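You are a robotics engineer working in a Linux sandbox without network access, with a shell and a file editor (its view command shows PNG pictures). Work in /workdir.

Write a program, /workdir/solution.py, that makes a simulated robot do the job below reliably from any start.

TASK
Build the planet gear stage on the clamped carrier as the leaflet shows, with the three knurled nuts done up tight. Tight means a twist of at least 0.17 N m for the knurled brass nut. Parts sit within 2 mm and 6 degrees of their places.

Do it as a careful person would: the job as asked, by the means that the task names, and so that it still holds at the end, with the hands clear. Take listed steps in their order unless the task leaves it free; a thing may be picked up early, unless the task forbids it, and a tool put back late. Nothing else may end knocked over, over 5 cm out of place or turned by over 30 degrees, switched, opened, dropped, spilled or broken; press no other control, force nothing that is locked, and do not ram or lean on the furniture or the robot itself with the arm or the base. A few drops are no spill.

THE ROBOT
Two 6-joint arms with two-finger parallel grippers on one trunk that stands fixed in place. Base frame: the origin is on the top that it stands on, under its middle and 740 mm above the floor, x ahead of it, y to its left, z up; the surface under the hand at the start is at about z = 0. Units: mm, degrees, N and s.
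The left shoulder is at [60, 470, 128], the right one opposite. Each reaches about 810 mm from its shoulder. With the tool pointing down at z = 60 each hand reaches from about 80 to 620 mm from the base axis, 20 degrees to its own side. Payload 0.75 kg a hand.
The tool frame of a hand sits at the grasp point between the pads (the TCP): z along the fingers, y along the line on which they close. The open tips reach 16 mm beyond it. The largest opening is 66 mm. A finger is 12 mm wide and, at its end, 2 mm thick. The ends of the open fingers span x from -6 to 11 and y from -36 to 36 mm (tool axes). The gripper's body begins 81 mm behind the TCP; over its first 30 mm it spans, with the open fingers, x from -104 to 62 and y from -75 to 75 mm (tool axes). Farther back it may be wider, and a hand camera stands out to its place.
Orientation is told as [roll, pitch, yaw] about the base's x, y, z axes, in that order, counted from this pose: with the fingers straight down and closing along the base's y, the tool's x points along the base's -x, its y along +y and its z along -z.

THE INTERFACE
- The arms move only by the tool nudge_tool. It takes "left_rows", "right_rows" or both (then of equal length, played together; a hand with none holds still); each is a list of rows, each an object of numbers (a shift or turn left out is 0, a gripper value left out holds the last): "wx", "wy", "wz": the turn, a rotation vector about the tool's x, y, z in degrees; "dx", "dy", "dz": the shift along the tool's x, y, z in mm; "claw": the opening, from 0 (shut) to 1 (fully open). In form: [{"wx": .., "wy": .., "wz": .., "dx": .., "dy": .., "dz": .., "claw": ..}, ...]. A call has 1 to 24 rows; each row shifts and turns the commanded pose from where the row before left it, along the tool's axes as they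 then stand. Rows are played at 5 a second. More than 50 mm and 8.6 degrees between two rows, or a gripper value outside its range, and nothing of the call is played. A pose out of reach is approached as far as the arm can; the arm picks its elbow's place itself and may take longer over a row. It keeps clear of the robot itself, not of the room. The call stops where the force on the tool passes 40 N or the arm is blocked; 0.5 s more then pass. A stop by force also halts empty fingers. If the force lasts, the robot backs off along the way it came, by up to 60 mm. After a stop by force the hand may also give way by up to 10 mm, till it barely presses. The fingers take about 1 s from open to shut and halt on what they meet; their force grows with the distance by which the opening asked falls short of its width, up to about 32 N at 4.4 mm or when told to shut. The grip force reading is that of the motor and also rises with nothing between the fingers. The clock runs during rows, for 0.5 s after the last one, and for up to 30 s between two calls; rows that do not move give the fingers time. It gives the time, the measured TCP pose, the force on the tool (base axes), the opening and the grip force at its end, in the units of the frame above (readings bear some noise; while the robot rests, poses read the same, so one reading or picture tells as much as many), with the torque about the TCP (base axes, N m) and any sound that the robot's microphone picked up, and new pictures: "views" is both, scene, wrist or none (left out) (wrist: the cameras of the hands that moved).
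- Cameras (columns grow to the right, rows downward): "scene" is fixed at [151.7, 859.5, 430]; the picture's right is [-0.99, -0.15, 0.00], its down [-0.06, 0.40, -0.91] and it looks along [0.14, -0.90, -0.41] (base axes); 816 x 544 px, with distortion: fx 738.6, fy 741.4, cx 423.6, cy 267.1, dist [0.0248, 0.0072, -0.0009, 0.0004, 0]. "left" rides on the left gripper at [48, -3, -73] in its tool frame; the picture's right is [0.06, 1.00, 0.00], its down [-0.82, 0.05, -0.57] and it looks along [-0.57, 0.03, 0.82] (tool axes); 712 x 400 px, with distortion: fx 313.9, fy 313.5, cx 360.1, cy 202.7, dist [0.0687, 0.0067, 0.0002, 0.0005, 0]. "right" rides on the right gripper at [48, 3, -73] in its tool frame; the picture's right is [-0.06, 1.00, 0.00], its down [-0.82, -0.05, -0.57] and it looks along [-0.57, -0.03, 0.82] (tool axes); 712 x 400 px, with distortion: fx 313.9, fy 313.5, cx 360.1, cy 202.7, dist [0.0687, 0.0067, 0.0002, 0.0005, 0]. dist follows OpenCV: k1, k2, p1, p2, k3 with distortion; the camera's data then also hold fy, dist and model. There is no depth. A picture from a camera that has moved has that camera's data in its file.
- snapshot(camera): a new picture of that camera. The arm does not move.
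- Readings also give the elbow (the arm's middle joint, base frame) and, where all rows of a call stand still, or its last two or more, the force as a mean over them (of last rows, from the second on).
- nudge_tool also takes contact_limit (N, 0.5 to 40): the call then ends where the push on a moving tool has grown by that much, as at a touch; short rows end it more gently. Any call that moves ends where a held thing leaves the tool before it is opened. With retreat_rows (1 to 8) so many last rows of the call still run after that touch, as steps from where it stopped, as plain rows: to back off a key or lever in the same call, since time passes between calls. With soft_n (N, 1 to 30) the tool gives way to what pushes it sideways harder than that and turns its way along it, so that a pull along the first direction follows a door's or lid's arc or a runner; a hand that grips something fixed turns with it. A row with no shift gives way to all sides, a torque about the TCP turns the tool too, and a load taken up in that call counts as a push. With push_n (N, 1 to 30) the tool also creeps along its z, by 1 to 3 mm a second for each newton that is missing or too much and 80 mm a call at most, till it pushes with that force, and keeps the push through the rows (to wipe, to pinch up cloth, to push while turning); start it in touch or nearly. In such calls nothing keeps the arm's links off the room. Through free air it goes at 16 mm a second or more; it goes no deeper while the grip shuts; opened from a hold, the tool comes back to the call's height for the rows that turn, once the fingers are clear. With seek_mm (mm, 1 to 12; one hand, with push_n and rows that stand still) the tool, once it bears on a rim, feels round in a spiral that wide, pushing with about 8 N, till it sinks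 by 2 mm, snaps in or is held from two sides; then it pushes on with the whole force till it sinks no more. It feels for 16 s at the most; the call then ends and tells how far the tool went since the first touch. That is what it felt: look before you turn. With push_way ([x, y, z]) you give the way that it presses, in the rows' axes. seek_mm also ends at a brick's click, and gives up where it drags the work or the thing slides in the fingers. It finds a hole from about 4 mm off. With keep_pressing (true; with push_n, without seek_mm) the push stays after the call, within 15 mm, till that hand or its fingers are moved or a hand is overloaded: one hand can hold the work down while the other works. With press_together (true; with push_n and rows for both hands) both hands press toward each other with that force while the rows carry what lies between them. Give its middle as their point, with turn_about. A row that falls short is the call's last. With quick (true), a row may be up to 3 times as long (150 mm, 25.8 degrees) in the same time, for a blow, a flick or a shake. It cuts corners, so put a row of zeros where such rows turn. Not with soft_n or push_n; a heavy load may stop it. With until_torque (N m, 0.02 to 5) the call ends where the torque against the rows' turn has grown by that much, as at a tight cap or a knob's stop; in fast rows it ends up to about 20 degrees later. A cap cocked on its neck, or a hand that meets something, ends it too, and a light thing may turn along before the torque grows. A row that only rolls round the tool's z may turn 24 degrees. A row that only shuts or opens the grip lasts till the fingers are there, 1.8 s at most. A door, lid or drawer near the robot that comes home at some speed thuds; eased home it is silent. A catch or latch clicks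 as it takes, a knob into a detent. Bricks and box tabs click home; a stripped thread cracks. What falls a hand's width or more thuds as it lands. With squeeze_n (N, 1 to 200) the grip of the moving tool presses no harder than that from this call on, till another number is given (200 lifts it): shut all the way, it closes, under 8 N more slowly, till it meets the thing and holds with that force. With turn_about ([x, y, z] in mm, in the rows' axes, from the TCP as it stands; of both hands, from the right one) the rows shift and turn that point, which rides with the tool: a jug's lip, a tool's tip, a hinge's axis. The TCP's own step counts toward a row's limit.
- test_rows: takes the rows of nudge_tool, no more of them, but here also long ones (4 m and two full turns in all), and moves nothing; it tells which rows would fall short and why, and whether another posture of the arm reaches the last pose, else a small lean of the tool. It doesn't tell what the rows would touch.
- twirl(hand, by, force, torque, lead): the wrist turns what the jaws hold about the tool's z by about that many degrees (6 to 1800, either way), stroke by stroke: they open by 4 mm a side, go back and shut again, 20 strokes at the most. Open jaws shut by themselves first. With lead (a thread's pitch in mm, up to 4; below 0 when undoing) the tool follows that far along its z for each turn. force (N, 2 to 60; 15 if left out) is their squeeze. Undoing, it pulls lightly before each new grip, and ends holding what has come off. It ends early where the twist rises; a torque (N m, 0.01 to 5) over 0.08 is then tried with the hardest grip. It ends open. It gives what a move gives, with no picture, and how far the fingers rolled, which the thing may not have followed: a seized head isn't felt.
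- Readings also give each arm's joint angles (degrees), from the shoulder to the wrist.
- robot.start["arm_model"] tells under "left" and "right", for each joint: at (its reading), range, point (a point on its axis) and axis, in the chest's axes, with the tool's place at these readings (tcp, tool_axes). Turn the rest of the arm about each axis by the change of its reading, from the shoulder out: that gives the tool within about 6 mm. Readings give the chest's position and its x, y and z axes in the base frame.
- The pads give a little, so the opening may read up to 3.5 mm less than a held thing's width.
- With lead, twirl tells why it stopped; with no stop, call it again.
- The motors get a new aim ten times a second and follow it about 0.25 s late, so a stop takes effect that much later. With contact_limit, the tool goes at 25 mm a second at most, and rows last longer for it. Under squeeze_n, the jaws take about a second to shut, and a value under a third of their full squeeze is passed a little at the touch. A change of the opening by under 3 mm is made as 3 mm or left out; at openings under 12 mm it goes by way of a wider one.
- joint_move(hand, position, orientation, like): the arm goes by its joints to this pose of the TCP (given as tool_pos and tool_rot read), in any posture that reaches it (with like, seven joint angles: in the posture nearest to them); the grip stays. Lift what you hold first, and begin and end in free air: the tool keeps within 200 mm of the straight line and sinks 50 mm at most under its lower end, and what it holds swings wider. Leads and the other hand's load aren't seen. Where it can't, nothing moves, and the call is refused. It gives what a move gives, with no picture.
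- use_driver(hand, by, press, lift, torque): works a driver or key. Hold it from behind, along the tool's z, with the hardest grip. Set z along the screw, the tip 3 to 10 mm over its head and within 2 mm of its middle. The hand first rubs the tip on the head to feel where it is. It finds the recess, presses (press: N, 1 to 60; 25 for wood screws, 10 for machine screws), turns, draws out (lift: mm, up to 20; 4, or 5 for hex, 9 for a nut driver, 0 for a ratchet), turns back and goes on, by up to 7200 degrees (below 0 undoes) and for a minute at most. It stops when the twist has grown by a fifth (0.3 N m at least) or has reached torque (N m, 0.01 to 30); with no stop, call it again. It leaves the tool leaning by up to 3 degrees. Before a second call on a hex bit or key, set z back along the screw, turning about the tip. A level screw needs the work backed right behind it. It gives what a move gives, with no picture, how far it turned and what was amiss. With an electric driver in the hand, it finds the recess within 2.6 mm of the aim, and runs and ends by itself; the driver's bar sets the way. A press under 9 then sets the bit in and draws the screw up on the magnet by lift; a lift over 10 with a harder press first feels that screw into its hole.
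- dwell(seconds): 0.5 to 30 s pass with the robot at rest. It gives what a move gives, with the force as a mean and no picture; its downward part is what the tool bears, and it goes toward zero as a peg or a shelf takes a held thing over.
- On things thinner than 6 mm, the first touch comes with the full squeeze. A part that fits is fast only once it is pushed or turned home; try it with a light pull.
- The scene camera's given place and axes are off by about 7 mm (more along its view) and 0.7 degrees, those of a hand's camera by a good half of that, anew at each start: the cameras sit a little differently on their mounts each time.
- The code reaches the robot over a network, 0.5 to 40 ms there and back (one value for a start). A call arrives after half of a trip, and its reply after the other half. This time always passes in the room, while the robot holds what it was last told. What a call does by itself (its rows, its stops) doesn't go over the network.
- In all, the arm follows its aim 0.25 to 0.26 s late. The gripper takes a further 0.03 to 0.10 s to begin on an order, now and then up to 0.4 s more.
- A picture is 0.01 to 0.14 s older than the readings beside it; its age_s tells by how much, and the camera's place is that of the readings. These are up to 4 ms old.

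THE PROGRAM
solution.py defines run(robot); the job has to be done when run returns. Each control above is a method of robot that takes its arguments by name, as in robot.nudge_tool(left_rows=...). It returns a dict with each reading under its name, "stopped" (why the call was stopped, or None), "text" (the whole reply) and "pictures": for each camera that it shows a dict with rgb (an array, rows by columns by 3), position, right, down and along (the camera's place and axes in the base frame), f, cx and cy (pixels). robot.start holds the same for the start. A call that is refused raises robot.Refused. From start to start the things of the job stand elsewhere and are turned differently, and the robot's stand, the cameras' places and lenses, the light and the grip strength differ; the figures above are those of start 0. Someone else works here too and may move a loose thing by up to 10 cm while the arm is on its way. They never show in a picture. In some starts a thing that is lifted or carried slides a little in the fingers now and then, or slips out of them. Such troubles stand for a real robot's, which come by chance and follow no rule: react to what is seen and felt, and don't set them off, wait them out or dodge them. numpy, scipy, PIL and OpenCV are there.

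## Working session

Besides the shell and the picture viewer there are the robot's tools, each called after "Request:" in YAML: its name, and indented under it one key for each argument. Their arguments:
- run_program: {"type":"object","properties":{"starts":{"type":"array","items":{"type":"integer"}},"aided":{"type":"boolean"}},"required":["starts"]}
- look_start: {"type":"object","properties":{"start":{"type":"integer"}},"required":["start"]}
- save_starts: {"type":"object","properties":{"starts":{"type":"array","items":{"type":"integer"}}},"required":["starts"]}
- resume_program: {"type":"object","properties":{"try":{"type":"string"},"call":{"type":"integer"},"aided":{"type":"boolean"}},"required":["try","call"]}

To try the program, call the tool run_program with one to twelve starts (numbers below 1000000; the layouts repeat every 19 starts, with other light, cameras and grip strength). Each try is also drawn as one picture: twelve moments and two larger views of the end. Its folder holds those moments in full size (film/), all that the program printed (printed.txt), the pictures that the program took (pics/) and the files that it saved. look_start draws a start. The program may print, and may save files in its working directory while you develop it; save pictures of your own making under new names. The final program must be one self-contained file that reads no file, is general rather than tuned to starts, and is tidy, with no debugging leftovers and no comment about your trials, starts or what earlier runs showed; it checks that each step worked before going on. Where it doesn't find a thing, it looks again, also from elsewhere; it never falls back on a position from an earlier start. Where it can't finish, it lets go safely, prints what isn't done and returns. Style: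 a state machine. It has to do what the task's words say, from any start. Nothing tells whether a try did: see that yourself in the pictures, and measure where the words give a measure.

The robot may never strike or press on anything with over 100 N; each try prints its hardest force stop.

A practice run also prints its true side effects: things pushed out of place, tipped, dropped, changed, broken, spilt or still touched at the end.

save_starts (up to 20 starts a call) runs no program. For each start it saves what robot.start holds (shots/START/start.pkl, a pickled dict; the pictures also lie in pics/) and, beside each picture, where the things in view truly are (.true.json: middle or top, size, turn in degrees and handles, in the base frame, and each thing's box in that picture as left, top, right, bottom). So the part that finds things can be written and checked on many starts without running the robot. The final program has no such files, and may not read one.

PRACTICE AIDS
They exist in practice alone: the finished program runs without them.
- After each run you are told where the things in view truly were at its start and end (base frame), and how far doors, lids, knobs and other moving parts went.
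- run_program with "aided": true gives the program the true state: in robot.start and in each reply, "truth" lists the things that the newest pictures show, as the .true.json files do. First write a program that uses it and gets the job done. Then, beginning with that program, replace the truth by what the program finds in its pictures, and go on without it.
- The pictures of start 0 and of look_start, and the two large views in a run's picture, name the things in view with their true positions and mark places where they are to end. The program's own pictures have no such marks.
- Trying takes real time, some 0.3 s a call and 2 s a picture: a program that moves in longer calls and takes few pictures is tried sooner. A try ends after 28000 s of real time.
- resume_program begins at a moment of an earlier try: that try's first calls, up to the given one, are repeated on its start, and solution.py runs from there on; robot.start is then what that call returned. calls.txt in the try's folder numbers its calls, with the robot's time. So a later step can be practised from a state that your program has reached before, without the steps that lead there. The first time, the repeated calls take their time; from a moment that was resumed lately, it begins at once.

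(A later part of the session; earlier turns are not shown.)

```bash
cd /workdir && cat src/65_table.py src/70_plan.py
```

```text
# ---------------------------------------------------------------- the table

class Table:
    """What is known of the table: its loose parts, and how high other things rise on it."""

    CELL, CORNER, SIZE = 8.0, np.array([-200.0, -720.0]), (125, 181)
    LEVELS = (240, 190, 150, 115, 85, 60, 40, 25, 12, 0)
    RANGE = 600         # from the carrier, within which a stray part is looked for
    DOUBT = 0.25        # what a view takes from a part's score; a view that shows the part adds its own

    def __init__(self, calibration):
        self.calibration = calibration
        self.parts = []
        self.built = CARRIER        # with what has been fitted to it
        self.fitted = []
        self.stray = None           # the kind of which a part has fallen, or has been moved
        self.leads, self.blanks = [], []        # where it may be, and where it has been looked for in vain
        self.cells = self.CORNER + self.CELL * np.moveaxis(np.indices(self.SIZE), 0, -1)
        self.heights = np.full(self.SIZE, 300.0)

    def take_in(self, view):
        """Adds what a view shows; gives the parts in it."""
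        carrier = self.calibration.carrier
        base = [(x * BASE[0], y * BASE[1], z) for x in (-1, 1) for y in (-1, 1) for z in (0, 12)]
        known = grown(filled([view.project(apply(carrier, base + hoop(40, STAGE_TOP)))], view.free.shape), 6)
        view.marked = view.marked & ~known | view.warm
        found = [part for part in spot_parts(view) if not self.on_carrier(part.place)]
        for lead in self.traces(view) if self.stray else ():
            self.add_lead(lead)
        self.carve(view, known | filled([piece for part in found for piece in part.pieces(view)], known.shape))
        for part in self.parts:
            if not (part.tilt or part.level) and part.shown(view) > 0.95 and norm(part.frame[:3, 3] - view.eye) < 520:
                part.score -= self.DOUBT
        for part in found:
            same = next(filter(part.resembles, self.parts), None)
            if same:
                same.place, same.score = (same.place + part.place) / 2, same.score + part.score
                same.face(part.frame)
                part.sure = same.sure
            elif part.kind is self.stray and len(part.kind.tilts) > 1:
                self.add_lead(replace(part, sure=True))
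            else:
                self.parts.append(replace(part, score=part.score - self.DOUBT))
        self.parts = [part for part in self.parts if part.score > 0]
        return found

    def fit(self, slot, turn):
        """Takes note of a part that sits in its slot; the ring has too much play to serve as a landmark."""
        shape = slot.kind.shape.moved(*slot.place, slot.seat, turn)
        self.built = self.built + (Shape(tubes=shape.tubes) if slot.kind is RING else shape)
        place = slot.frame(self.calibration.carrier, 0)[:2, 3]
        self.fitted.append(Part(slot.kind, 0, place, level=slot.seat, sure=True))

    def on_carrier(self, place):
        return (abs(apply(inverse(self.calibration.carrier), [*place, 0])[:2]) < BASE - 4).all()

    def lose(self, kind):
        """Begins the hunt for a stray part of a kind; with None, ends it."""
        self.stray, self.leads, self.blanks = kind, [], []
        for part in [part for kind in KINDS for part in self.credible(kind)] if kind else ():
            part.sure = part.sure or part.score > 0.5

    def add_lead(self, lead):
        same = next((other for other in self.leads if norm(other.place - lead.place) < 30), None)
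        if same:
            same.score, same.sure = same.score + lead.score, same.sure or lead.sure
        elif all(norm(place - lead.place) > 25 for place in self.blanks):
            self.leads.append(lead)

    def next_lead(self, last=None):
        """Takes the weightiest lead off the list; after a closer look at one, the weightiest near it, if there is any."""
        leads = [lead for lead in self.leads if not last or norm(lead.place - last.place) < 50]
        lead = max(leads, key=SCORE, default=last)
        self.leads = [other for other in self.leads if other is not lead]
        return replace(lead, sure=lead.sure or bool(last and last.sure))

    def blank_known(self, view, kind, but=None):
        """Takes from the view's free pixels those of known things that have the colour of a kind of part."""
        parts = [part for part in self.parts + self.fitted if part.sure and (kind.grey or not part.kind.grey)]
        pieces = [piece for part in parts if not (but and but.resembles(part)) for piece in part.pieces(view)]
        for x, y, _, radius, z0, z1 in CARRIER.tubes if kind.grey else ():
            pieces.append(view.project(apply(self.calibration.carrier, np.add(hoop(radius, z0) + hoop(radius, z1), (x, y, 0)))))
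        return view.without(grown(filled(pieces, view.free.shape), 4))

    def traces(self, view):
        """Where the view shows the stray part's colour in a place that was seen bare before; scored by their size."""
        kind, view = self.stray, self.blank_known(view, self.stray)
        mask = (view.metals[int(kind.grey)] > 0.7) & (view.tint[..., 2] > -1.3) & view.free
        pixels = np.argwhere(mask)[:, ::-1]
        for level in self.LEVELS if len(pixels) else ():
            if level < view.eye[2] - 40:
                mask[tuple(pixels[self.under(self.heights, view.on_level(pixels, level + 3)) > level + 12].T[::-1])] = False
        for pixel, area in patches(view, cv2.morphologyEx(mask.astype(np.uint8), cv2.MORPH_OPEN, np.ones((2, 2))) > 0):
            ray = np.array([view.on_level(pixel, level + 8)[0] for level in range(60, -1, -4)])
            point = ray[np.argmax(self.support(ray) > ray[:, 2] - 10)]
            distance = norm(point - view.eye)
            size = area * (distance / view.focal[0]) ** 2 / kind.area
            if distance < 520 and 0.15 < size < 3 and norm(point[:2] - self.calibration.carrier[:2, 3]) < self.RANGE:
                yield Part(kind, 0, point[:2], score=min(size, 1 / size), level=self.support(point))

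    def support(self, points):
        """The height of the carrier's broad surfaces, or of the table, under these points."""
        local = apply(inverse(self.calibration.carrier), points)
        levels = BASE_TOP * (abs(local[..., :2]) < BASE).all(-1)
        for x, y, inner, outer, _, top in self.built.tubes[self.built.tubes[:, 3] > 11]:
            apart = np.hypot(local[..., 0] - x, local[..., 1] - y)
            levels = np.maximum(levels, top * (apart < outer) * (apart >= inner))
        return levels

    def carve(self, view, known):
        """Lowers the heights wherever the view shows the bare table, or known things, through them."""
        doubtful = view.marked | (view.cast[..., 0] > 0.08) & (view.cast[..., 2] < 0) | (view.cast[..., 2] < -0.55)
        blocked = grown(doubtful & ~grown(known, 8) | ~view.free, 4)
        for level in self.LEVELS:
            pixels = view.project(np.insert(self.cells, 2, level + 3, axis=-1).reshape(-1, 3))
            clear = view.shows(pixels)
            clear[clear] = ~blocked[tuple(np.round(pixels[clear]).astype(int).T[::-1])]
            self.heights[clear.reshape(self.SIZE) & (self.heights > level)] = level

    def forget(self, part):
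        self.parts = [other for other in self.parts if not overlap(other, part)]

    def credible(self, kind):
        """The parts of a kind that the views bear out, the surest first."""
        parts = [part for part in self.parts if part.kind is kind and part.score > 0.12
                 and not any(overlap(part, other) and other.score > part.score for other in self.parts)]
        return sorted(parts, key=lambda part: -part.score)

    def relief(self, without=None):
        """How high things rise over each cell, with the carrier and the loose parts."""
        heights = self.heights.copy()
        local = (self.cells - self.calibration.carrier[:2, 3]) @ self.calibration.carrier[:2, :2]
        stamps = [((abs(local) < BASE + 4).all(-1), BASE_TOP)]
        stamps += [(np.linalg.norm(local - (x, y), axis=-1) < radius + 5, top) for x, y, _, radius, _, top in self.built.tubes]
        for part in self.parts:
            if not (without and overlap(part, without)):
                points = apply(part.frame, part.kind.hoops).reshape(-1, 3)
                reach = np.linalg.norm(points[:, :2] - part.place, axis=1).max() + 5
                stamps.append((np.linalg.norm(self.cells - part.place, axis=-1) < reach, points[:, 2].max()))
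        for cells, height in stamps:
            heights[cells] = np.maximum(heights[cells], height)
        return heights

    def gap(self, points, without):
        """How near each point comes to the carrier, to a part that is sure to stand there, or to another thing's core."""
        local = apply(inverse(self.calibration.carrier), points + self.calibration.table * UP)
        base = (np.concatenate([abs(local[..., :2]), local[..., 2:]], -1) - (*BASE, BASE_TOP)).max(-1)
        parts = Shape(tubes=[(*part.place, part.kind.bore, *cylinder) for part in self.parts
                             for cylinder in part.kind.profile if part.sure and not overlap(part, without)])
        core = self.under(cv2.erode(self.heights, np.ones((3, 3))), points) > np.maximum(points[..., 2], 0)
        return np.min([base, self.built.gap(local), parts.gap(points), np.where(core, 1.0, np.inf)], 0)

    def under(self, relief, points):
        index = np.clip(np.round((points[..., :2] - self.CORNER) / self.CELL).astype(int), 0, np.array(self.SIZE) - 1)
        return relief[index[..., 0], index[..., 1]]

    def widened(self, relief, by):
        size = 2 * round(by / self.CELL) + 1
        return cv2.dilate(relief, cv2.getStructuringElement(cv2.MORPH_ELLIPSE, (size, size)))

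    def crowding(self, relief, points):
        """How badly each set of points runs into things or comes near them."""
        cost = 0.0
        for heights, weight in ((relief, 3.0), (self.widened(relief, 16), 0.7)):
            depth = np.clip((self.under(heights, points) - points[..., 2]) / 8, 0, 1)
            cost = cost + weight * (depth.max(-1) + 8 * depth.mean(-1))
        return cost


def outlook(arm, azimuth, radius, roll):
    """A pose from which the hand's camera looks over the table; azimuth counts towards the other arm."""
    azimuth *= -np.sign(arm.chain.shoulder[1])
    turn = rot([0, 0, azimuth + roll]) @ TOOL_DOWN @ rot([0, 12, 0])
    return pose(turn, np.r_[arm.chain.shoulder[:2] + polar(radius, azimuth), 440] + HAND_LENGTH * turn[:, 2])


class Survey:
    """Keeps track of where a thing may lie unseen, and picks the views that show most of that."""

    def __init__(self, arms):
        self.spots = np.array([(x, y, 10.0) for x in range(-60, 701, 20) for y in range(-600, 601, 20)])
        apart = np.min([np.linalg.norm(self.spots[:, :2] - arm.chain.shoulder[:2], axis=1) for arm in arms], 0)
        self.area = (apart > 120) & (apart < 700) & (np.linalg.norm(self.spots, axis=1) > 90)
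        self.doubt = np.zeros(len(self.spots))
        self.outlooks = [entry for arm in arms for entry in self.outlooks_of(arm)]

    def outlooks_of(self, arm):
        view = arm.view()
        room = cv2.distanceTransform(np.pad(view.free, 1).astype(np.uint8), cv2.DIST_L2, 3)
        for tool in [outlook(arm, azimuth, radius, roll) for azimuth in (-15, 10, 35, 55, 72)
                     for radius in (130, 220, 310, 400, 480) for roll in (-70, 0, 70)]:
            if arm.margins(tool).min() > 2:
                view.camera = tool @ arm.mount
                u, v = np.clip(np.round(view.project(self.spots)) + 1, 0, np.array(room.shape[::-1]) - 1).astype(int).T
                distance = np.linalg.norm(self.spots - view.eye, axis=1)
                margin = room[v, u] * distance / view.focal[0]
                yield arm, tool, 0.9 * np.clip(margin / 40, 0, 1) * np.clip((620 - distance) / 170, 0, 1)

    def suspect(self, everywhere, near=None, spread=70.0):
        self.doubt = everywhere * self.area
        if near is not None:
            self.doubt = self.doubt + 30 * np.exp(-(np.linalg.norm(self.spots[:, :2] - near[:2], axis=1) / spread) ** 2 / 2)

    @property
    def done(self):
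        return self.doubt[self.area].mean() < 0.05

    def next_view(self, active):
        """The arm and the pose that show most for the time that it takes to get there."""
        def worth(entry):
            arm, tool, shows = entry
            step = step_between(arm.tool, tool)
            return shows @ self.doubt / (3 + max(norm(step[:3]) / 150, norm(step[3:]) / 35) + 10 * (arm is not active))

        arm, tool, shows = max(self.outlooks, key=worth)
        self.doubt = self.doubt * (1 - shows)
        return arm, tool


def locate_carrier(view):
    """The carrier's rough pose, from its blue base plate, or None."""
    tint = view.tint
    blue = (tint[..., 1] > 0.2) & (tint[..., 1] - tint[..., 0] > 0.38) & (tint[..., 2] > -1.5) & view.free
    blue = cv2.morphologyEx(blue.astype(np.uint8), cv2.MORPH_OPEN, np.ones((3, 3)))
    count, labels, stats, _ = cv2.connectedComponentsWithStats(grown(blue, 12).astype(np.uint8))
    for label in 1 + np.argsort(-stats[1:, cv2.CC_STAT_AREA])[:3]:
        pixels = np.argwhere((labels == label) & (blue > 0))[::4, ::-1]
        if len(pixels) < 50:
            break
        middle, size, angle = cv2.minAreaRect(view.on_level(pixels, 10)[:, :2].astype(np.float32))
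        yaw = wrap(angle + 90 * (size[0] > size[1]), 180)
        fit = max((view.find(CARRIER, upright(*middle, 0, turn), np.diag(np.square([12.0, 12, 8, 3, 3, 4])))
                   for turn in (0, yaw, yaw + 180)), key=SCORE)
        if fit.score > 0.35:
            return fit.pose
    return None


# ---------------------------------------------------------------- choosing how to hold and move a part

CLEAR = 100.0           # height at which a hand and its load travel
RING_WALL = 46.6        # the radius at which the ring is taken
BESIDE_RING = 71.0      # and that at which the half-shut hand stands clear of it
ASKEW = 8.5             # by how much the line on which the fingers close may leave the level in a nut's stroke
HOVER = pose(None, [0, 0, -110])    # from where the hand makes sure of a part, counted from where it takes it
GAZE = unit(np.array([-0.45, 0, 1]))    # a line of sight of the hand's camera that passes between the fingers
LOW_FINGER = finger_points(0)[:, 2] > TIP - 20
LEANS = np.arange(-60, 45, 4)       # about the line on which the fingers close; below 0 the camera's side is low


def grasp(kind, tilt, twist, lean, aside=0.0):
    """The tool's pose in the frame of a part that rests with this tilt, as it takes it.

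    A lying part is taken by its sides near its top end or, with the tool twisted by a right angle, by its ends.
    """
    rest = kind.rest(tilt)
    if tilt % 180:
        point = apply(rest, [0, aside, kind.height / 2 if twist % 180 else kind.height - kind.hold / 2])
        point[2] = max(point[2] - 7, 1.0)
    elif tilt:
        point = UP * max(kind.height - max(kind.profile)[1] - kind.hold, 4)
    else:
        point = np.array([0, RING_WALL * (kind is RING), kind.height - kind.hold])
    turn = rot([0, 0, twist]) @ TOOL_DOWN @ rot([0, lean, 0])
    lowest = 0.0 if kind is NUT and not lean else 3 - 4.5 * np.clip(lean / 30, -1, 1)
    return inverse(rest) @ pose(turn, point - turn @ [lowest, 0, TIP])


def grasps(kind, tilt):
    twists = range(0, 120, 20) if kind.period else (0, 180) if tilt or kind is RING else (0,)
    holds = [grasp(kind, tilt, twist, lean) for twist in twists for lean in LEANS]
    if tilt % 180:
        holds += [grasp(kind, tilt, twist, lean, aside) for twist in (-90, 90) for lean in (-24, -12, 0, 12, 24) for aside in (-3.5, 3.5)]
    return np.array(holds)


def headings(period, first=0.0):
    return first + np.arange(0, 360, period or 10)


def poses(part, turns):
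    return np.array([replace(part, heading=heading).frame for heading in turns])


def roll_allowed(lean):
    """How far a leaning tool may roll each way before its pads sit too askew on an upright nut."""
    return np.degrees(np.arcsin(np.sin(np.radians(ASKEW)) / np.sin(np.radians(lean)))) if lean > ASKEW else 360.0


@dataclass
class Move:
    """A way to take a part and to bring it to its slot, or else to another resting place."""

    cost: float
    arm: Arm = None
    part: Part = None
    hold: np.ndarray = None     # the tool's pose in the part's frame
    turn: float = 0.0           # the part's turn on the carrier
    rest: Part = None
    span: float = 0.0           # of a stroke, for a nut


class Planner:
    """Weighs the ways in which the arms can hold things; a cost of 1 is a slight drawback."""

    EASE = np.array([6.0, 10, 25, 60, 20, 110])         # each joint is at ease this far from its limits
    WEIGHTS = np.array([1.0, 1, 2, 1, 1, 0.8])
    DETOUR = 3.0                                        # the cost of setting a part down and taking it anew

    def __init__(self, arms, table):
        self.arms, self.table = arms, table
        self.shunned = []       # the arms and poses with which something has failed

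    def strain(self, arm, tools, lift):
        """How awkward each pose is for an arm that must come down to it from lift above; infinite if impossible."""
        margins = np.minimum(arm.margins(tools), arm.margins(shifted(tools, lift * UP)))
        cost = np.clip(1 - margins / self.EASE, 0, 1) @ self.WEIGHTS
        high = np.delete(arm.margins(shifted(tools, CLEAR * UP)), 2, axis=-1)
        for other, tool in self.shunned:
            alike = np.clip(np.einsum('...ij,ij', tools[..., :3, :3], tool[:3, :3]) - 2, 0, 1) ** 5
            cost = cost + 3 * alike * (other is arm) * (np.linalg.norm(tools[..., :3, 3] - tool[:3, 3], axis=-1) < 60)
        return np.where(np.minimum(margins.min(-1), high.min(-1) + 1) > 1.5, cost, np.inf)

    def body_cost(self, tools, relief):
        points = apply_all(shifted(tools, -10 * UP), BODY)
        return np.where(points[..., 2].min(-1) > -7, self.table.crowding(relief, points), np.inf)

    def at_table(self, arm, part, turns, holds, relief):
        """The cost of holding a resting part, for each hold and each heading."""
        tools = poses(part, turns) @ holds[:, None]
        cost = self.strain(arm, tools, 40) + np.where(lean_of(tools) < 61, lean_of(tools) / 25, np.inf)
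        cost[np.delete(arm.margins(tools @ HOVER), 2, axis=-1).min(-1) < 1] = np.inf
        able = np.isfinite(cost)
        fingers = np.array([finger_points(part.opening(hold)) for hold in holds])[np.nonzero(able)[0]]
        fingers = apply_all(shifted(tools[able], 2 * UP), fingers)
        clash = np.clip(3 - self.table.gap(fingers[:, LOW_FINGER], part).min(-1), 0, 5)
        cost[able] += self.body_cost(tools[able], relief) + self.table.crowding(relief, fingers) + 5 * clash
        return cost

    def at_carrier(self, arm, slot, holds, height, relief):
        """The cost of holding a part at a height in its slot, for each hold and each heading."""
        local = np.array([slot.frame(np.eye(4), height, turn) for turn in headings(slot.kind.period)]) @ holds[:, None]
        tools = self.table.calibration.carrier @ local
        lean = lean_of(tools)
        cost = self.strain(arm, tools, slot.clear - height) + np.where(lean < 41, lean / 8 + ((lean - 14).clip(0) / 7) ** 2, np.inf)
        able = np.isfinite(cost)
        if able.any():
            room = self.table.built.gap(apply_all(local[able], finger_points(slot.kind.width + 6))).min(-1)
            short = min(room.max(), 6) - room
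            cost[able] += self.body_cost(tools[able], relief) + short.clip(0) / 2 + 2 * np.minimum(short, 1.5 - room).clip(0)
        return cost

    def fetch(self, slot, parts, active):
        """The best move that brings one of the parts to the slot, or nearer to that."""
        holds, relief = grasps(slot.kind, 0), self.table.relief()
        placing = {arm: self.at_carrier(arm, slot, holds, slot.loose, relief) for arm in self.arms}
        best, picks = Move(np.inf), []
        for part in parts:
            holds, turns, relief = grasps(part.kind, part.tilt), headings(part.period, part.heading), self.table.relief(part)
            for arm in self.arms:
                picking = self.at_table(arm, part, turns, holds, relief) + 0.3 * (arm is not active)
                ways = [Move(costs.min(), arm, replace(part, heading=turns[costs.argmin()]), hold)
                        for costs, hold in zip(picking, holds)]
                picks.append([way for way in ways if np.isfinite(way.cost)])
                for way, costs in zip(ways, placing[arm] if not part.tilt else ()):
                    if way.cost + costs.min() < best.cost:
                        best = replace(way, cost=way.cost + costs.min(), turn=headings(part.period)[costs.argmin()])
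        onward = {arm: cost.min() + self.DETOUR for arm, cost in placing.items()}
        for ways in picks:
            if ways and min(onward.values()) + min(way.cost for way in ways) < best.cost:
                best = min(best, self.shift(ways, onward), key=lambda move: move.cost)
        return best

    def shift(self, ways, onward):
        """The best move to a free spot of the table for a part that one arm holds in one of these ways.

        onward is what it then costs each arm to bring the part from there to its slot.
        """
        arm, part, kind = ways[0].arm, ways[0].part, ways[0].part.kind
        holds, relief = np.array([way.hold for way in ways]), self.table.relief(part)
        spots = self.table.cells[::4, ::4][self.table.widened(relief, kind.radius + 40)[::4, ::4] < 5]
        over = np.array([pose(TOOL_DOWN, [*spot, 30]) for spot in spots]).reshape(-1, 4, 4)
        ease = {other: self.strain(other, over, 60) for other in self.arms}
        later = np.min([onward[other] + ease[other] for other in self.arms], 0) + np.linalg.norm(spots - part.place, axis=1) / 400
        lying = [tilt for tilt in kind.tilts if tilt % 180]
        askew = 0.4 * np.degrees(np.arctan2(kind.profile[0][0], kind.height / 2))
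        best, tried = Move(np.inf), []
        for index in np.argsort(later + ease[arm]):
            if len(tried) == 8:
                break
            if any(norm(spots[index] - spot) < 60 for spot in tried):
                continue
            tried.append(spots[index])
            for tilt in lying if part.tilt == 180 else (0, askew, *lying) if part.tilt else (0,):
                rest, turns = Part(kind, tilt, spots[index]), headings(0)
                cost = self.at_table(arm, rest, turns, holds, relief) + later[index] + 0.5 * (tilt == askew)
                cost += np.array([way.cost for way in ways])[:, None]
                if tilt in lying:
                    cost += 4 * self.DETOUR + self.at_table(arm, rest, turns, grasp(kind, tilt, 180, -44)[None], relief)
                way, turn = np.unravel_index(cost.argmin(), cost.shape)
                if cost.min() < best.cost:
                    best = replace(ways[way], cost=cost.min(), rest=replace(rest, heading=turns[turn]))
        return best

    def strokes(self, slot, active):
        """The best way to turn a nut on its stud by rolling the wrist; its hold is that at a stroke's start."""
        best, turns = Move(np.inf), headings(0)
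        holds = np.array([pose(TOOL_DOWN @ rot([0, lean, 0]), UP * (NUT.height - NUT.hold / 2))
                          @ pose(None, [-1, 0, NUT.hold / 2 - TIP]) for lean in LEANS])
        places = np.array([slot.frame(self.table.calibration.carrier, slot.seat, turn) for turn in turns])
        for arm in self.arms:
            for hold, lean, costs in zip(holds, abs(LEANS), self.at_carrier(arm, slot, holds, slot.seat, self.table.relief())):
                angles = arm.chain.solve(places @ hold) - arm.error
                back, on = (np.clip(arm.chain.room_to_roll(angles, way) - 4, 1, roll_allowed(lean)) for way in (-1, 1))
                costs = costs + 300 / (back + on) + 0.5 * (arm is not active)
                at = costs.argmin()
                if costs[at] < best.cost:
                    best = Move(costs[at], arm, None, hold @ upright(0, 0, 0, -back[at]), turns[at], span=back[at] + on[at])
        return best

    def push(self, astray, active):
        """The best way to hold the hand beside the ring, on the side to which this has strayed."""
        slot = next(slot for slot in leaflet() if slot.kind is RING)
        holds = np.array([grasp(RING, 0, twist, lean) for twist in (0, 180) for lean in LEANS])
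        holds, turns = shifted(holds, (0, BESIDE_RING - RING_WALL, 2)), headings(0)
        amiss = wrap(yaw_of(self.table.calibration.carrier) + turns + 90 - bearing_of(astray))
        moves = []
        for arm in self.arms:
            costs = self.at_carrier(arm, slot, holds, slot.seat, self.table.relief()) + (amiss / 14) ** 2 + 0.5 * (arm is not active)
            hold, turn = np.unravel_index(costs.argmin(), costs.shape)
            moves.append(Move(costs.min(), arm, hold=slot.frame(np.eye(4), slot.seat, turns[turn]) @ holds[hold]))
        return min(moves, key=lambda move: move.cost)

    def overlook(self, place, ways, arms):
        """The arm and the pose from which a camera looks at a place from near, about along one of these ways, if any can."""
        turns = np.array([rot([0, 0, heading]) @ TOOL_DOWN @ rot([0, lean, 0])
                          for heading in range(0, 360, 15) for lean in range(-40, 31, 10)])
        amiss, options = np.degrees(np.arccos((turns @ GAZE @ unit(np.array(ways)).T).max(-1))), []
        for rank, arm in enumerate(arms):
            tools = np.array([pose(turn, place - turn @ (arm.mount[:3, 3] + 200 * GAZE)) for turn in turns])
            costs = self.strain(arm, tools, 0) / 2 + self.body_cost(tools, self.table.relief()) + amiss / 10
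            options.append((costs.min() + 0.7 * rank, arm, tools[costs.argmin()]))
        cost, arm, tool = min(options, key=lambda option: option[0])
        return (arm, tool) if np.isfinite(cost) else (None, None)

    def inward(self, arm, target, points):
        """How far the arm should draw in on its way to a pose, for the sake of these points of the hand."""
        def cost(inward):
            tools = np.array(arm.path(arm.angles, arm.joints_for(target), inward, np.linspace(0, 1, 16)))
            past = np.clip(-arm.chain.margins(arm.chain.solve(tools)).min(), 0, 10)
            return self.table.crowding(relief, apply_all(tools, points)).sum() + 3 * past + inward / 100

        relief = self.table.relief()
        return min((0, 70, 150), key=cost)
```

```bash
cd /workdir && cat src/60_arm.py; cat dev/stress.py; cat tmp/brief.py; python tmp/brief.py 024_start143 500 600 | cut -c1-220 | tail -60
```

```text
# ---------------------------------------------------------------- one arm

class Blocked(Exception):
    """A move could not be made, or was stopped on its way."""


class Slipped(Exception):
    """The part has left the fingers."""


class Arm:
    """Moves one hand to true poses and looks through its camera."""

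    ROW_SHIFT, ROW_TURN, ROW_ROLL, ROWS = 40.0, 7.8, 23.0, 23
    EMPTY = 4.0         # shut fingers that stand wider than this hold something
    LAG = np.array([0.14, -0.3, -0.1, 0.05, -0.2, -0.05])   # by which the joints trail their command in a descent
    PLAY = np.array([0.27, 0.35, 0.85, 0.1, 0.0, 0.1])      # what friction adds to it when they turn back
    LOAD_PLAY = np.array([0, 0.18, 0, 0, 0, 0])             # and how that grows with each N m that they bear

    def __init__(self, robot, hand, calibration):
        self.robot, self.hand, self.calibration = robot, hand, calibration
        self.chain = Chain(robot.start, hand)
        self.angles = np.array(robot.start[f'{hand}_joint angles'])[JOINTS]
        self.laden = False
        self.usual_lag = self.LAG
        self.read(robot.start)
        self.resync()
        self.mount, self.mount_score = None, -1.0
        self.find_mount()

    def read(self, reply):
        angles = np.array(reply[f'{self.hand}_joint angles'])[JOINTS]
        self.calibration.travelled(self.hand, angles - self.angles)
        turn = Rotation.from_euler('xyz', reply[f'{self.hand}_tool_rot'], degrees=True).as_matrix()
        self.read_tool = pose(turn @ TOOL_DOWN, reply[f'{self.hand}_tool_pos'])
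        self.angles = angles
        self.opening = reply[f'{self.hand}_opening']
        self.force = np.array(reply[f'{self.hand}_wrist_force'])
        self.torque = np.array(reply[f'{self.hand}_wrist_torque'])
        self.picture = reply.get('pictures', {}).get(self.hand)

    def resync(self):
        """After a call that chose its own end, the commanded pose is only about the measured one."""
        self.command, self.lag, self.anchored = self.angles, self.usual_lag, False

    def anchor(self):
        """Makes the commanded pose known again, by a move on the spot."""
        frame = self.chain.forward(self.command)
        orientation = Rotation.from_matrix(frame[:3, :3] @ TOOL_DOWN.T).as_euler('xyz', degrees=True)
        try:
            self.read(self.robot.joint_move(hand=self.hand, position=frame[:3, 3].tolist(), orientation=orientation.tolist(),
                                            like=np.insert(self.command, 2, 0).tolist()))
        except self.robot.Refused:
            return
        self.anchored = True

    @property
    def error(self):
        return self.calibration.error(self.hand, self.chain, self.angles)

    @property
    def tool(self):
        """The tool's true pose."""
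        return self.chain.forward(self.angles + self.error) @ inverse(self.chain.forward(self.angles)) @ self.read_tool

    def joints_for(self, target):
        """The readings at which the tool truly has this pose."""
        angles = self.chain.solve(target)
        angles = angles - self.calibration.error(self.hand, self.chain, angles - self.error)
        if self.chain.margins(angles).min() < -1:
            raise Blocked(f'the {self.hand} hand cannot reach {np.round(target[:3, 3])}')
        return angles

    def margins(self, targets):
        """About how far each joint stays from its limits at each of many poses."""
        return self.chain.margins(self.chain.solve(targets) - self.error)

    def within_reach(self, target):
        """The pose, drawn towards the shoulder as far as the arm's length calls for."""
        inward = unit((self.chain.shoulder - wrist_of(target)) * (1, 1, 0))
        targets = np.array([shifted(target, inward * by) for by in range(0, 200, 4)])
        return targets[np.argmax(self.margins(targets)[:, 2] > 3)]

    def nudge(self, rows, look=False, **options):
        """Plays rows; tells whether the call ran to its end."""
        if look:
            rows, options = rows + [{}], dict(options, views='wrist')
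        reply = self.robot.nudge_tool(**{f'{self.hand}_rows': rows}, **options)
        self.read(reply)
        whole = not reply['stopped'] and not any('out of reach' in key for key in reply)
        if not whole:
            self.resync()
        if self.laden and (self.opening < self.EMPTY or 'left the tool' in str(reply['stopped'])):
            raise Slipped()
        return whole

    def play(self, legs, end, opening=None, look=False, **options):
        """Sends the command through lists of poses, a call for each, to these joint angles."""
        frame, self.command = self.chain.forward(self.command), end
        for leg in legs:
            rows = [row for a, b in zip([frame] + leg, leg) for row in self.rows(a, b)]
            frame = leg[-1]
            if opening is not None and leg is legs[0]:
                rows[0]['claw'] = float(min(opening / FULL_OPENING, 1))
            for first in range(0, len(rows), self.ROWS):
                last = leg is legs[-1] and first + self.ROWS >= len(rows)
                if not self.nudge(rows[first:first + self.ROWS], look and last, **options):
                    return False
        return True

    @staticmethod
    def rows(a, b):
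        """The fewest rows that lead from one pose to another."""
        step = step_between(a, b)
        count = int(max(norm(step[:3]) / 48, norm(step[3:]) / 8.4)) + 1
        frames = [stepped(a, step * share) for share in np.linspace(0, 1, count + 1)]
        steps = [inverse(here) @ there for here, there in zip(frames, frames[1:])]
        return [dict(zip(('dx', 'dy', 'dz', 'wx', 'wy', 'wz'), map(float, np.r_[s[:3, 3], rotvec(s)]))) for s in steps]

    def path(self, start, end, inward, shares):
        """Poses between two sets of joint angles; the wrist goes straight, or by inward nearer to the shoulder."""
        first, last = self.chain.forward(start), self.chain.forward(end)
        ends = np.array([wrist_of(first), wrist_of(last)]) - self.chain.shoulder
        inner = min(200.0, *np.linalg.norm(ends[:, :2], axis=1))
        frames = []
        for share in shares:
            turn = self.chain.forward(start + share * (end - start))[:3, :3]
            out = (ends[0] + share * (ends[1] - ends[0])) * (1, 1, 0)
            place = self.chain.shoulder + unit(out) * max(norm(out) - inward * np.sin(np.pi * share), inner)
            place += HAND_LENGTH * turn[:, 2]
            frames.append(pose(turn, [*place[:2], first[2, 3] + share * (last[2, 3] - first[2, 3])]))
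        return frames

    def legs(self, start, end, pace, inward):
        """The poses of the rows along a path: one eased list for each call."""
        samples = self.path(start, end, inward, np.linspace(0, 1, 13))
        steps = np.array([step_between(a, b) for a, b in zip(samples, samples[1:])])
        length = 12 * max(np.linalg.norm(steps[:, :3], axis=1).max() / pace,
                          np.linalg.norm(steps[:, 3:], axis=1).max() / self.ROW_TURN)
        calls = int(length // 20) + 1
        for count in range(1, self.ROWS):
            speeds = np.minimum(np.minimum(np.arange(1, count + 1), np.arange(count, 0, -1)), 3) / 3
            if speeds.sum() >= length / calls:
                break
        return [self.path(start, end, inward, (call + np.cumsum(speeds) / speeds.sum()) / calls) for call in range(calls)]

    def go(self, target, pace=ROW_SHIFT, inward=0.0, **options):
        """Moves to a true pose, allowing for the joints' friction; pace is the longest step of a row."""
        goal = self.joints_for(target)
        play = self.PLAY + self.LOAD_PLAY * self.chain.load(goal)
        self.lag, trail = self.usual_lag, self.usual_lag - play * (goal - self.angles < -0.15)
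        if not self.play(self.legs(self.angles + trail, goal + trail, pace, inward), goal + trail, **options):
            raise Blocked(f'the {self.hand} arm was stopped on its way')

    def rise(self, by, pace=25.0, **options):
        """Goes straight up as far as the arm's length allows, and from there on towards the shoulder."""
        targets = np.array([shifted(self.tool, UP * height) for height in np.linspace(0, by, 11)])
        straight = np.cumprod(self.margins(targets)[:, 2] > 3).sum()
        if 2 < straight < len(targets):
            self.go(targets[straight - 1], pace)
        self.go(self.within_reach(targets[-1]), pace, **options)

    def dip(self, target, rise=0.0, circle=0.0, twist=0.0, about=None, **options):
        """Comes straight down towards a pose, aiming off by the lag that the joints have shown.

        With rise, it first goes up to so far over the pose, so that every joint comes the same way again.
        With circle, it ends in a small round, which shakes what it holds into a hole.
        With twist, it ends in a turn to and fro about the vertical through the point about.
        """
        goal = self.joints_for(target)
        rates = self.chain.rates(goal)
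        end, path = goal + self.lag, []
        if rise:
            back = np.array([0.55, 1.9, 0, 0, 0, 0])
            top = self.chain.solve(shifted(self.chain.forward(end), rise * UP))
            path = [self.command - (0, back[1] + 0.5, 0, 0, 0, 0), top - back, top - back, top]
        start = path[-1] if path else self.command
        count = int(np.clip(abs(rates[2] @ (end - start)) / 2.5 + 1, 2, 10))
        path += [start + (end - start) * np.sin(share) for share in np.linspace(0, 1.3, count + 1)[1:-1]] + [end]
        frames = [self.chain.forward(angles) for angles in path]
        last = frames[-1]
        if circle:
            frames += [shifted(last, np.r_[polar(circle, angle), 0]) for angle in range(0, 420, 60)] + [last]
        if twist:
            frames += [spun(last, twist * share, last[:3, 3] + about - target[:3, 3])
                       for share in (0.5, 1, 0.5, 0, -0.5, -1, -0.5, 0)]
        if not self.play([frames], end, **options):
            raise Blocked(f'the {self.hand} arm was stopped on its way down')

    def probe(self, target, **options):
        """Dips to a pose in free air, and learns from where the tool comes to rest."""
        self.dip(target, rise=11, **options)
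        self.usual_lag = self.usual_lag + 0.3 * np.clip(self.command - self.angles - self.usual_lag, -1, 1)
        self.learn_lag(target)

    def learn_lag(self, target, share=0.6):
        """Takes note that the last dip should have ended at this pose."""
        miss = np.linalg.solve(self.chain.rates(self.angles), step_between(self.tool, target))
        self.lag = self.lag + share * np.clip(miss, -2.5, 2.5)

    def roll(self, angle, step=ROW_ROLL, still=0, look=False):
        """Turns the wrist alone, clockwise as the hand sees it, step degrees a row, and then stands still for some rows."""
        count = int(abs(angle) / step) + 2
        speeds = np.minimum(np.minimum(np.arange(1, count + 1), np.arange(count, 0, -1)), 2)
        rows = [{'wz': float(turn)} for turn in angle * speeds / speeds.sum()] + [{}] * still
        self.command = self.command + (0, 0, 0, 0, 0, angle * self.chain.signs[5])
        if not self.nudge(rows, look):
            raise Blocked(f'the {self.hand} wrist was stopped in its turn')

    @property
    def twist(self):
        """The torque (N m) with which what it holds resists a clockwise turn."""
        return -float(self.torque @ self.read_tool[:3, 2])

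    def grip(self, opening, **options):
        self.laden = False
        self.nudge([{'claw': float(min(opening / FULL_OPENING, 1))}], **options)

    def raw_view(self):
        """The picture that came with the last move, or a new one."""
        if self.picture is None:
            self.picture = self.robot.snapshot(camera=self.hand)['pictures'][self.hand]
        return View(self.picture)

    def find_mount(self):
        """Finds how the camera truly sits, from the open fingers in its picture."""
        mount, score = camera_mount(self.raw_view(), self.read_tool, self.opening)
        if score > self.mount_score:
            self.mount, self.mount_score = mount, score

    def view(self):
        view = self.raw_view()
        view.camera = self.tool @ self.mount
        blank_fingers(view, self.tool, self.opening)
        return view

    def sight(self, view, shape, frame, on_carrier, scatter, least, cover=()):
        """Finds the carrier or the watched part in the view; a fit that scores least tunes the calibration."""
        rates = self.calibration.sensitivity(self.hand, self.chain, self.angles, frame, on_carrier)
        spread = self.calibration.spread(rates, scatter)
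        fit = view.find(shape, frame, spread, cover)
        if fit.score >= least:
            seen = inverse(view.camera) @ fit.pose
            self.calibration.update(rates, spread, step_between(frame, fit.pose), fit.info)
            view.camera = self.tool @ self.mount
            fit.pose = view.camera @ seen
        return fit


import random
_dipf=Arm.dip; STRESS={}
def _sdip(a,target,rise=0.0,circle=0.0,twist=0.0,**k):
    j=JOB[0]
    if j.state is State.INSERT and not circle and not STRESS.get(len(j.todo)) and (target@j.held)[2,3]-j.calibration.table<j.slot.entry-3:
        STRESS[len(j.todo)]=1; d=np.r_[polar(random.uniform(2.5,4),random.uniform(0,360)),-random.uniform(0,7)]; trace('  STRESS',d)
        lag=a.lag; _dipf(a,shifted(target,d),rise,circle,twist,**k); return
    _dipf(a,target,rise,circle,twist,**k)
Arm.dip=_sdip
Job.reach_nut=lambda j:State.END
import sys,re
# compact view of an e5 trace: brief.py run from to
L=open(f'/workdir/runs/{sys.argv[1]}/out.txt').read().split('\n'); a,b=int(sys.argv[2]),int(sys.argv[3]); pat=sys.argv[4] if len(sys.argv)>4 else '.'
n=0
for l in L:
    m=re.match(r'(\d+) \d+s (.*)',l)
    if m: n=int(m[1]); l=m[1]+' '+m[2]
    if a<=n<=b and re.search(pat,l): print(re.sub(r'\[ ','[',re.sub(r' +',' ',l)).replace('np.int64','').replace('.0,',',').replace('.0]',']')[:230])
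564 see car 0.51 n480 [-0.1 0.1 -0. -0. ] 
564 held 0.71/0.72 n196 [-0.1 0. 0.2 -0. 0.1 -0. ] h 7.3 sw 2
564 STRESS [1.2 -3.2 -5.1]
565 dip [-1. 2.2 -0.4] h -10.5 off 1.0 tilt 0.2 F [2.9 5.8 5.1]
565 held 0.72/0.72 n196 [0.1 0. -0.1 -0. 0.2 -0. ] h -10.4 sw 2
565 STATE LOWER 12
566 dip [0.6 -0.3 -0.9] h -11.3 off 0.6 tilt 0.2 F [-5.1 -8.8 1.7]
566 held 0.67/0.67 n196 [0.1 -0. -0.1 0.1 0.2 0. ] h -11.2 sw 1
567 grip 32 -> 32.2
567 STATE CHECK 12
568 see car 0.47 n602 [-0.1 -0. -0.1 -0. ] 
568 placed 0.78 n143 [0.6 0. 2.7 0.1 1.4 -0. ] TRUE [335. -25.] [58, 68] t3 y94.0
568 placed 0.78 n143 [0.3 0. 3.4 0.1 2. -0. ] TRUE [335. -25.] [58, 68] t3 y94.0
568 RING [-1.1 0.9] 0.75 n157 [-1.3 1. ]
568 STATE CENTRE 13
570 see car 0.41 n630 [-0. -0. -0. 0.] 
571 dip r [-0.2 0.7 -0.9] F [1.4 0.6 2.6]
572 grip 18 -> 17.9
572 see car 0.44 n363 [-0.1 0.1 -0. -0. ] 
572 RING [-0.6 1. ] 0.48 n85 [-1.3 1. ]
573 grip 21 -> 20.9
573 see car 0.46 n361 [-0.1 0. 0.1 -0. ] 
573 RING [-0.5 1. ] 0.47 n84 [-1.3 1. ]
574 grip 24 -> 23.9
574 see car 0.46 n365 [-0. 0. -0. -0.] 
574 RING [-0.5 1. ] 0.49 n83 [-1.3 1. ]
575 grip 28 -> 28.1
575 see car 0.46 n365 [0.1 -0.1 -0.1 -0. ] 
575 RING [-0.4 0.4] 0.37 n82 [-1.3 1. ]
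576 grip 14 -> 14.0
577 STATE CENTRE 13
577 STATE CHOOSE 13
577 PLAN nut right cost 0.0 at [289.3 -268.7] tilt 0 score 9.30 lean 0 span 24 
577 STATE APPROACH 13
579 see part 0.77 n74 [0.6 0.2 -0.2 -0. ] TRUE [287. -264.] [0, 22] t0 y34.0
580 see part 0.74 n121 [-0.4 0.7 -0.1 0. ] TRUE [287. -264.] [0, 22] t0 y34.0
580 STATE GRASP 13
581 dip r [1.2 0.4 2.6] F [0.6 0.7 3.8]
581 see part 0.69 n146 [-0.1 -0. 0.1 0. ] TRUE [287. -264.] [0, 22] t0 y34.0
582 dip r [-0.6 0.6 0.7] F [0.8 0.1 3.4]
583 grip 0 -> 22.3
584 held 0.66/0.66 n102 [0.3 -0. 0.4 0.1 1. -0. ] h 38.0 sw 1
584 STATE CARRY 13
585 see car 0.49 n607 [-0.1 -0.1 -0. -0. ] 
585 held 0.64/0.63 n103 [0. -0. 0. 0. 0.2 0. ] h 34.8 sw 1
586 see car 0.48 n627 [-0.1 0.1 -0.2 -0. ] 
586 held 0.63/0.64 n103 [-0.1 0. 0. 0. -0.1 -0. ] h 9.8 sw 1
586 STATE INSERT 13
587 dip r [0.6 0.2 -3.7] h 3.2 off 0.6 tilt 0.3 F [1.1 1.1 3.8]
587 see car 0.47 n628 [-0. -0. -0.1 -0. ] 
587 held 0.63/0.63 n103 [-0.1 0. 0.1 0. -0. -0. ] h 3.3 sw 1
587 STRESS [3.3 -2. -2.1]
588 dip [-2.3 2.2 0.8] h -6.3 off 0.8 tilt 0.2 F [5.4 9.5 11.4]
588 held 0.69/0.68 n104 [0.1 -0. 0. -0. 0.4 0. ] h -6.3 sw 1
588 STATE START_NUT 13
589 dip [0.9 -0.1 2.8] h -6.5 off 0.9 tilt 0.5 F [5.5 6.3 12.5]
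590 roll 60 twist -0.01 open 22.3 z 84.9 F [1.6 3.5 6.7]
591 grip 34 -> 34.3
591 STATE REACH_NUT 13
594 END 3 None
```

```bash
cd /workdir && cat dev/hooks.py | cut -c1-260; cat dev/rec.py | cut -c1-200
```

```text
import functools,traceback
def wrap_method(cls,name,after):
    f=getattr(cls,name)
    @functools.wraps(f)
    def g(s,*a,**k):
        o=f(s,*a,**k); after(s,o,*a,**k); return o
    setattr(cls,name,g)
def tru(job,near):
    t=truth(job.slot.kind.name,near,25) if job.todo else None
    return '' if t is None else 'TRUE %s %s t%s y%s'%(np.array(t[0][:2]),t[1],t[2],t[3])
JOB=[None]
def _sight(a,fit,view,shape,frame,on_carrier,scatter,least,cover=()):
    trace('  see','car' if on_carrier else 'part','%.2f n%d'%(fit.score,fit.count),step_between(frame,fit.pose)[[0,1,2,5]],'' if on_carrier else tru(JOB[0],fit.pose[:3,3]))
    if not on_carrier or fit.score<.4: shot('car' if on_carrier else 'part',view,[(shape,fit.pose,cover)])
wrap_method(Arm,'sight',_sight)
def _dip(a,o,target,rise=0,circle=0,twist=0,**k):
    j=JOB[0]; x=''
    if j.held is not None and not j.move.rest: x='h %.1f off %.1f tilt %.1f'%(j.height-j.slot.entry,j.offset,tilt_of(a.tool@j.held))
    trace('  dip','r'*bool(rise)+'c'*bool(circle)+'t'*bool(twist),step_between(target,a.tool)[:3],x,'F',a.force)
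wrap_method(Arm,'dip',_dip)
wrap_method(Arm,'grip',lambda a,o,opening,**k: trace('  grip %.0f -> %.1f'%(opening,a.opening)))
wrap_method(Arm,'roll',lambda a,o,angle,*r,**k: trace('  roll %.0f'%angle,'twist %.2f'%a.twist,'open %.1f'%a.opening,'z %.1f'%a.tool[2,3],'F',a.force) if abs(angle)>12 else None)
wrap_method(Job,'judge',lambda j,o,tw: trace('  judge',(tw*100).round().astype(int),len(j.stalls),'moved',(j.arm.tool[:3,3]-j.stroke_start()[:3,3])) if len(tw)>1 else None)
def _nudge(a,whole,rows,*r,**k):
    if not whole: o=Rec.now.log[-1][2]; trace('  STOP',str(o['stopped'])[:110],[x[:150] for x in o if 'reach' in x])
    if rows==[{}]*3: trace('    twist %.2f'%a.twist,'open %.1f'%a.opening)
wrap_method(Arm,'nudge',_nudge)
_find=View.find; FITS=[]
def _f2(s,*a,**k): o=_find(s,*a,**k); FITS.append((a[0],o)); del FITS[:-9]; return o
View.find=_f2
_held=Job.see_held
def _h2(j,view):
    before=j.held; FITS.clear(); ok=_held(j,view); trace('  held %.2f/%.2f n%d'%(FITS[0][1].score,max(f[1].score for f in FITS[1:]),FITS[-1][1].count),step_between(before,j.held),'h %.1f sw %.0f'%(j.height-j.slot.entry,j.swung)); shot('held',view,[(j.move.part
Job.see_held=_h2
def _placed(j,fit,view,height,leeway):
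    trace('  placed %.2f n%d'%(fit.score,fit.count),step_between(j.slot_pose(j.slot.seat),fit.pose),tru(j,fit.pose[:3,3])); shot('placed',view,[(j.slot.kind.shape,fit.pose,[(j.table.built,j.carrier)])])
wrap_method(Job,'see_placed',_placed)
def _take(t,found,view):
    if t.stray:
        trace('  leads',[(round(float(p.score),2),p.place.round().tolist(),float(p.level)) for p in t.leads])
    a=JOB[0].arm; os.makedirs('vw',exist_ok=True); pickle.dump(dict(camera=view.camera,tool=a.tool,opening=a.opening,truth=Rec.now.last.get('truth'),png=cv2.imencode('.png',view.rgb.astype(np.uint8))[1],pic={k:x for k,x in a.picture.items() if k!='rgb'},carrie
wrap_method(Table,'take_in',_take)
wrap_method(Job,'setback',lambda j,o,state,trouble: trace('SETBACK',j.setbacks,trouble,'at',j.arm.tool[:3,3]))
def _fetch(p,m,slot,parts,active):
    if m.arm: trace('PLAN',slot.kind.name,m.arm.hand,'cost %.1f'%m.cost,'at',m.part.place,'tilt',m.part.tilt,'score %.2f'%m.part.score,'lean %.0f'%lean_of(m.part.frame@m.hold),'span %.0f'%m.part.span(m.hold),'-> %s tilt %.0f lean %.0f'%(m.rest.place,m.rest.til
    else: trace('NOPLAN',slot.kind.name,[(q.place,q.tilt,q.score) for q in parts])
wrap_method(Planner,'fetch',_fetch)
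wrap_method(Planner,'strokes',lambda p,m,*a: trace('STROKES',m.arm and m.arm.hand,m.cost,m.span,m.arm and lean_of(m.hold)))
_step=Job.step
def _s2(j):
    if j.state in (State.CHOOSE,State.INSPECT,State.CARRY,State.REACH_NUT,State.LOST,State.SET_DOWN,State.CHECK): dump(j,'ck_%d.pkl'%Rec.now.n); Rec.now.save()
    trace('STATE',j.state.name,16-len(j.todo)); _step(j)
Job.step=_s2
def run(robot):
    r=Rec(robot)
    try:
        if 'arm_model' not in robot.start or robot.start['t']>0:
            name,n=open('/workdir/dev/resume.txt').read().split(); job=undump(f'/workdir/runs/{name}/ck_{n}.pkl'); r.n=int(n)
            for a in job.arms: a.read(robot.start)
        else: job=Job(r)
        JOB[0]=job; globals().get('prepare',lambda job:None)(job); job.run(); trace('END',len(job.todo),job.trouble)
    except Exception:
        trace(traceback.format_exc()); print('CRASH')
    finally:
        r.save(); print(round(time.time()-r.t0),round(r.t))
def _toppled():
    k=JOB[0].slot.kind.name; return [(x['centre'],x['tilt'],x['yaw']) for x in Rec.now.last.get('truth',[]) if NAMES.get(x['name'])==k and (x['tilt']>3 or k not in 'pin bush planet nut')]
wrap_method(Table,'take_in',lambda t,found,view: trace('  truly',_toppled()) if t.stray else None)
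def _keep(view):
    a=JOB[0].arm; os.makedirs('vw',exist_ok=True); pickle.dump(dict(camera=view.camera,tool=a.tool,opening=a.opening,truth=Rec.now.last.get('truth'),png=cv2.imencode('.png',view.rgb.astype(np.uint8))[1],pic={k:x for k,x in a.picture.items() if k!='rgb'},carrie
wrap_method(Job,'look_at',lambda j,view,*a:view and _keep(view))
_ex=examine
def examine(views,part):
    p=_ex(views,part); shot('exa',views[0],[(p.shape,p.middle)]); os.rename('ov/%04d_exa.jpg'%Rec.now.n,'ov/%04d_top.jpg'%Rec.now.n); shot('side',views[1],[(p.shape,p.middle)]); trace('  EXAMINED',p.kind.name,p.tilt,'heading %.0f'%wrap(p.heading),p.middle[:3,3
def _sp(j,o,view):
    p=j.move.part
    if p.tilt: _keep(view); trace('  lying',o,'%.2f'%p.score,p.middle[:3,3],'%.0f'%wrap(p.heading),_toppled()); shot('lying',view,[(p.shape,p.middle)])
wrap_method(Job,'see_part',_sp)
wrap_method(Job,'see_held',lambda j,o,view:(_keep(view),trace('    held tilt %.0f'%tilt_of(j.arm.tool@j.held),apply(j.arm.tool@j.held,UP*j.slot.kind.height/2),'truly',[x for x in _toppled() if x[0][2]>30])) if j.move.part.tilt else None)
wrap_method(Job,'set_down',lambda j,o:trace('  SET',j.move.rest.tilt,j.move.rest.place))

def _ring(j,o,view):
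    T=Rec.now.last.get('truth') or []; r=[t['centre'][:2] for t in T if t['name']=='toothed ring gear']; p=[t['centre'][:2] for t in T if t['name']=='planet pin' and t['centre'][2]>28]
    trace('  RING',j.astray,'%.2f n%d'%(FITS[-1][1].score,FITS[-1][1].count),np.subtract(r[0],np.mean(p,0)) if r and len(p)==3 else ''); shot('ring',view,[(RING.shape,FITS[-1][1].pose,[(j.table.built,j.carrier)])])
wrap_method(Job,'see_ring',_ring)
import pickle, time, os, sys
np.set_printoptions(precision=1,suppress=True,linewidth=200)
_f=open('out.txt','w') if '/runs/' in os.getcwd() else sys.stdout
class Rec:
    now=None
    def __init__(s,robot,n=0):
        s.r=robot; s.n=n; s.Refused=robot.Refused; s.start=robot.start; s.log=[('start',{},s.strip(robot.start))]; s.t=0; s.t0=time.time(); s.last=dict(robot.start); Rec.now=s
    def strip(s,o): return {**o,'pictures':{a:{x:y for x,y in b.items() if x!='rgb'} for a,b in o.get('pictures',{}).items()}}
    def __getattr__(s,n):
        if n.startswith('__'): raise AttributeError(n)
        def f(**k):
            o=getattr(s.r,n)(**k); s.n+=1; s.log.append((n,k,s.strip(o))); s.t=o.get('t',s.t); s.last.update(o); return o
        return f
    def __reduce__(s): return (_rec,())
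    def save(s): pickle.dump(s.log,open('log.pkl','wb'))
def _rec(): return Rec.now
def trace(*a):
    r=Rec.now; _f.write('%d %.0fs '%(r.n,r.t)+' '.join('%.2f'%x if isinstance(x,float) else str(x) for x in a)+'\n'); _f.flush()
def shot(name,view,items):
    im=(255*(np.clip(view.rgb[...,::-1],0,255)/255)**.75).astype(np.uint8); im=cv2.resize(im,None,fx=2,fy=2,interpolation=cv2.INTER_CUBIC)
    for it in items:
        p,t,w=view.edges(*it)
        if len(p)==0: continue
        off,tr,_=view.match(it[1],p,t,w,2)
        for (u,v),t in zip(view.project(apply(it[1],p))*2+.5,tr/w): cv2.circle(im,(int(u*16),int(v*16)),12,(0,255,0) if t>.4 else (0,0,255),-1,cv2.LINE_AA,4)
    os.makedirs('ov',exist_ok=True); cv2.imwrite('ov/%04d_%s.jpg'%(Rec.now.n,name),im)
NAMES={'planet pin':'pin','flanged bronze bush':'bush','planet gear':'planet','toothed ring gear':'ring','sun gear shaft':'sun','carrier top plate':'plate','sun shaft bearing':'bearing','knurled brass
def truth(name,near,within=40):
    T=[t for t in Rec.now.last.get('truth',[]) if NAMES.get(t['name'])==name and norm(np.subtract(t['centre'][:2],near[:2]))<within]
    if not T: return None
    t=min(T,key=lambda t:norm(np.subtract(t['centre'][:2],near[:2]))); return (t['centre'],t['foot_top_z'],t['tilt'],t['yaw'])
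class _P(pickle.Pickler):
    def persistent_id(s,o):
        if isinstance(o,type) and globals().get(o.__name__) is o and o.__module__==_P.__module__: return ('c',o.__name__)
        if isinstance(o,Kind): return ('k',o.name)
        if isinstance(o,Rec): return ('r','')
        if isinstance(o,State): return ('s',o.name)
class _U(pickle.Unpickler):
    def persistent_load(s,p): return globals()[p[1]] if p[0]=='c' else Rec.now if p[0]=='r' else State[p[1]] if p[0]=='s' else next(k for k in KINDS if k.name==p[1])
import io
def _make(c,d):
    o=object.__new__(c); o.__dict__.update(d); return o
class _P(_P):
    def persistent_id(s,o):
        if o is _make: return ('c','_make')
        return super().persistent_id(o)
    def reducer_override(s,o):
        if not isinstance(o,type) and type(o).__module__==_P.__module__ and hasattr(o,'__dict__') and not callable(o): return (_make,(type(o),{}),{k:v for k,v in o.__dict__.items() if k not in('pictur
        return NotImplemented
def dump(o,name):
    with open(name,'wb') as f: _P(f).dump(o)
def undump(name): return _U(open(name,'rb')).load()
```

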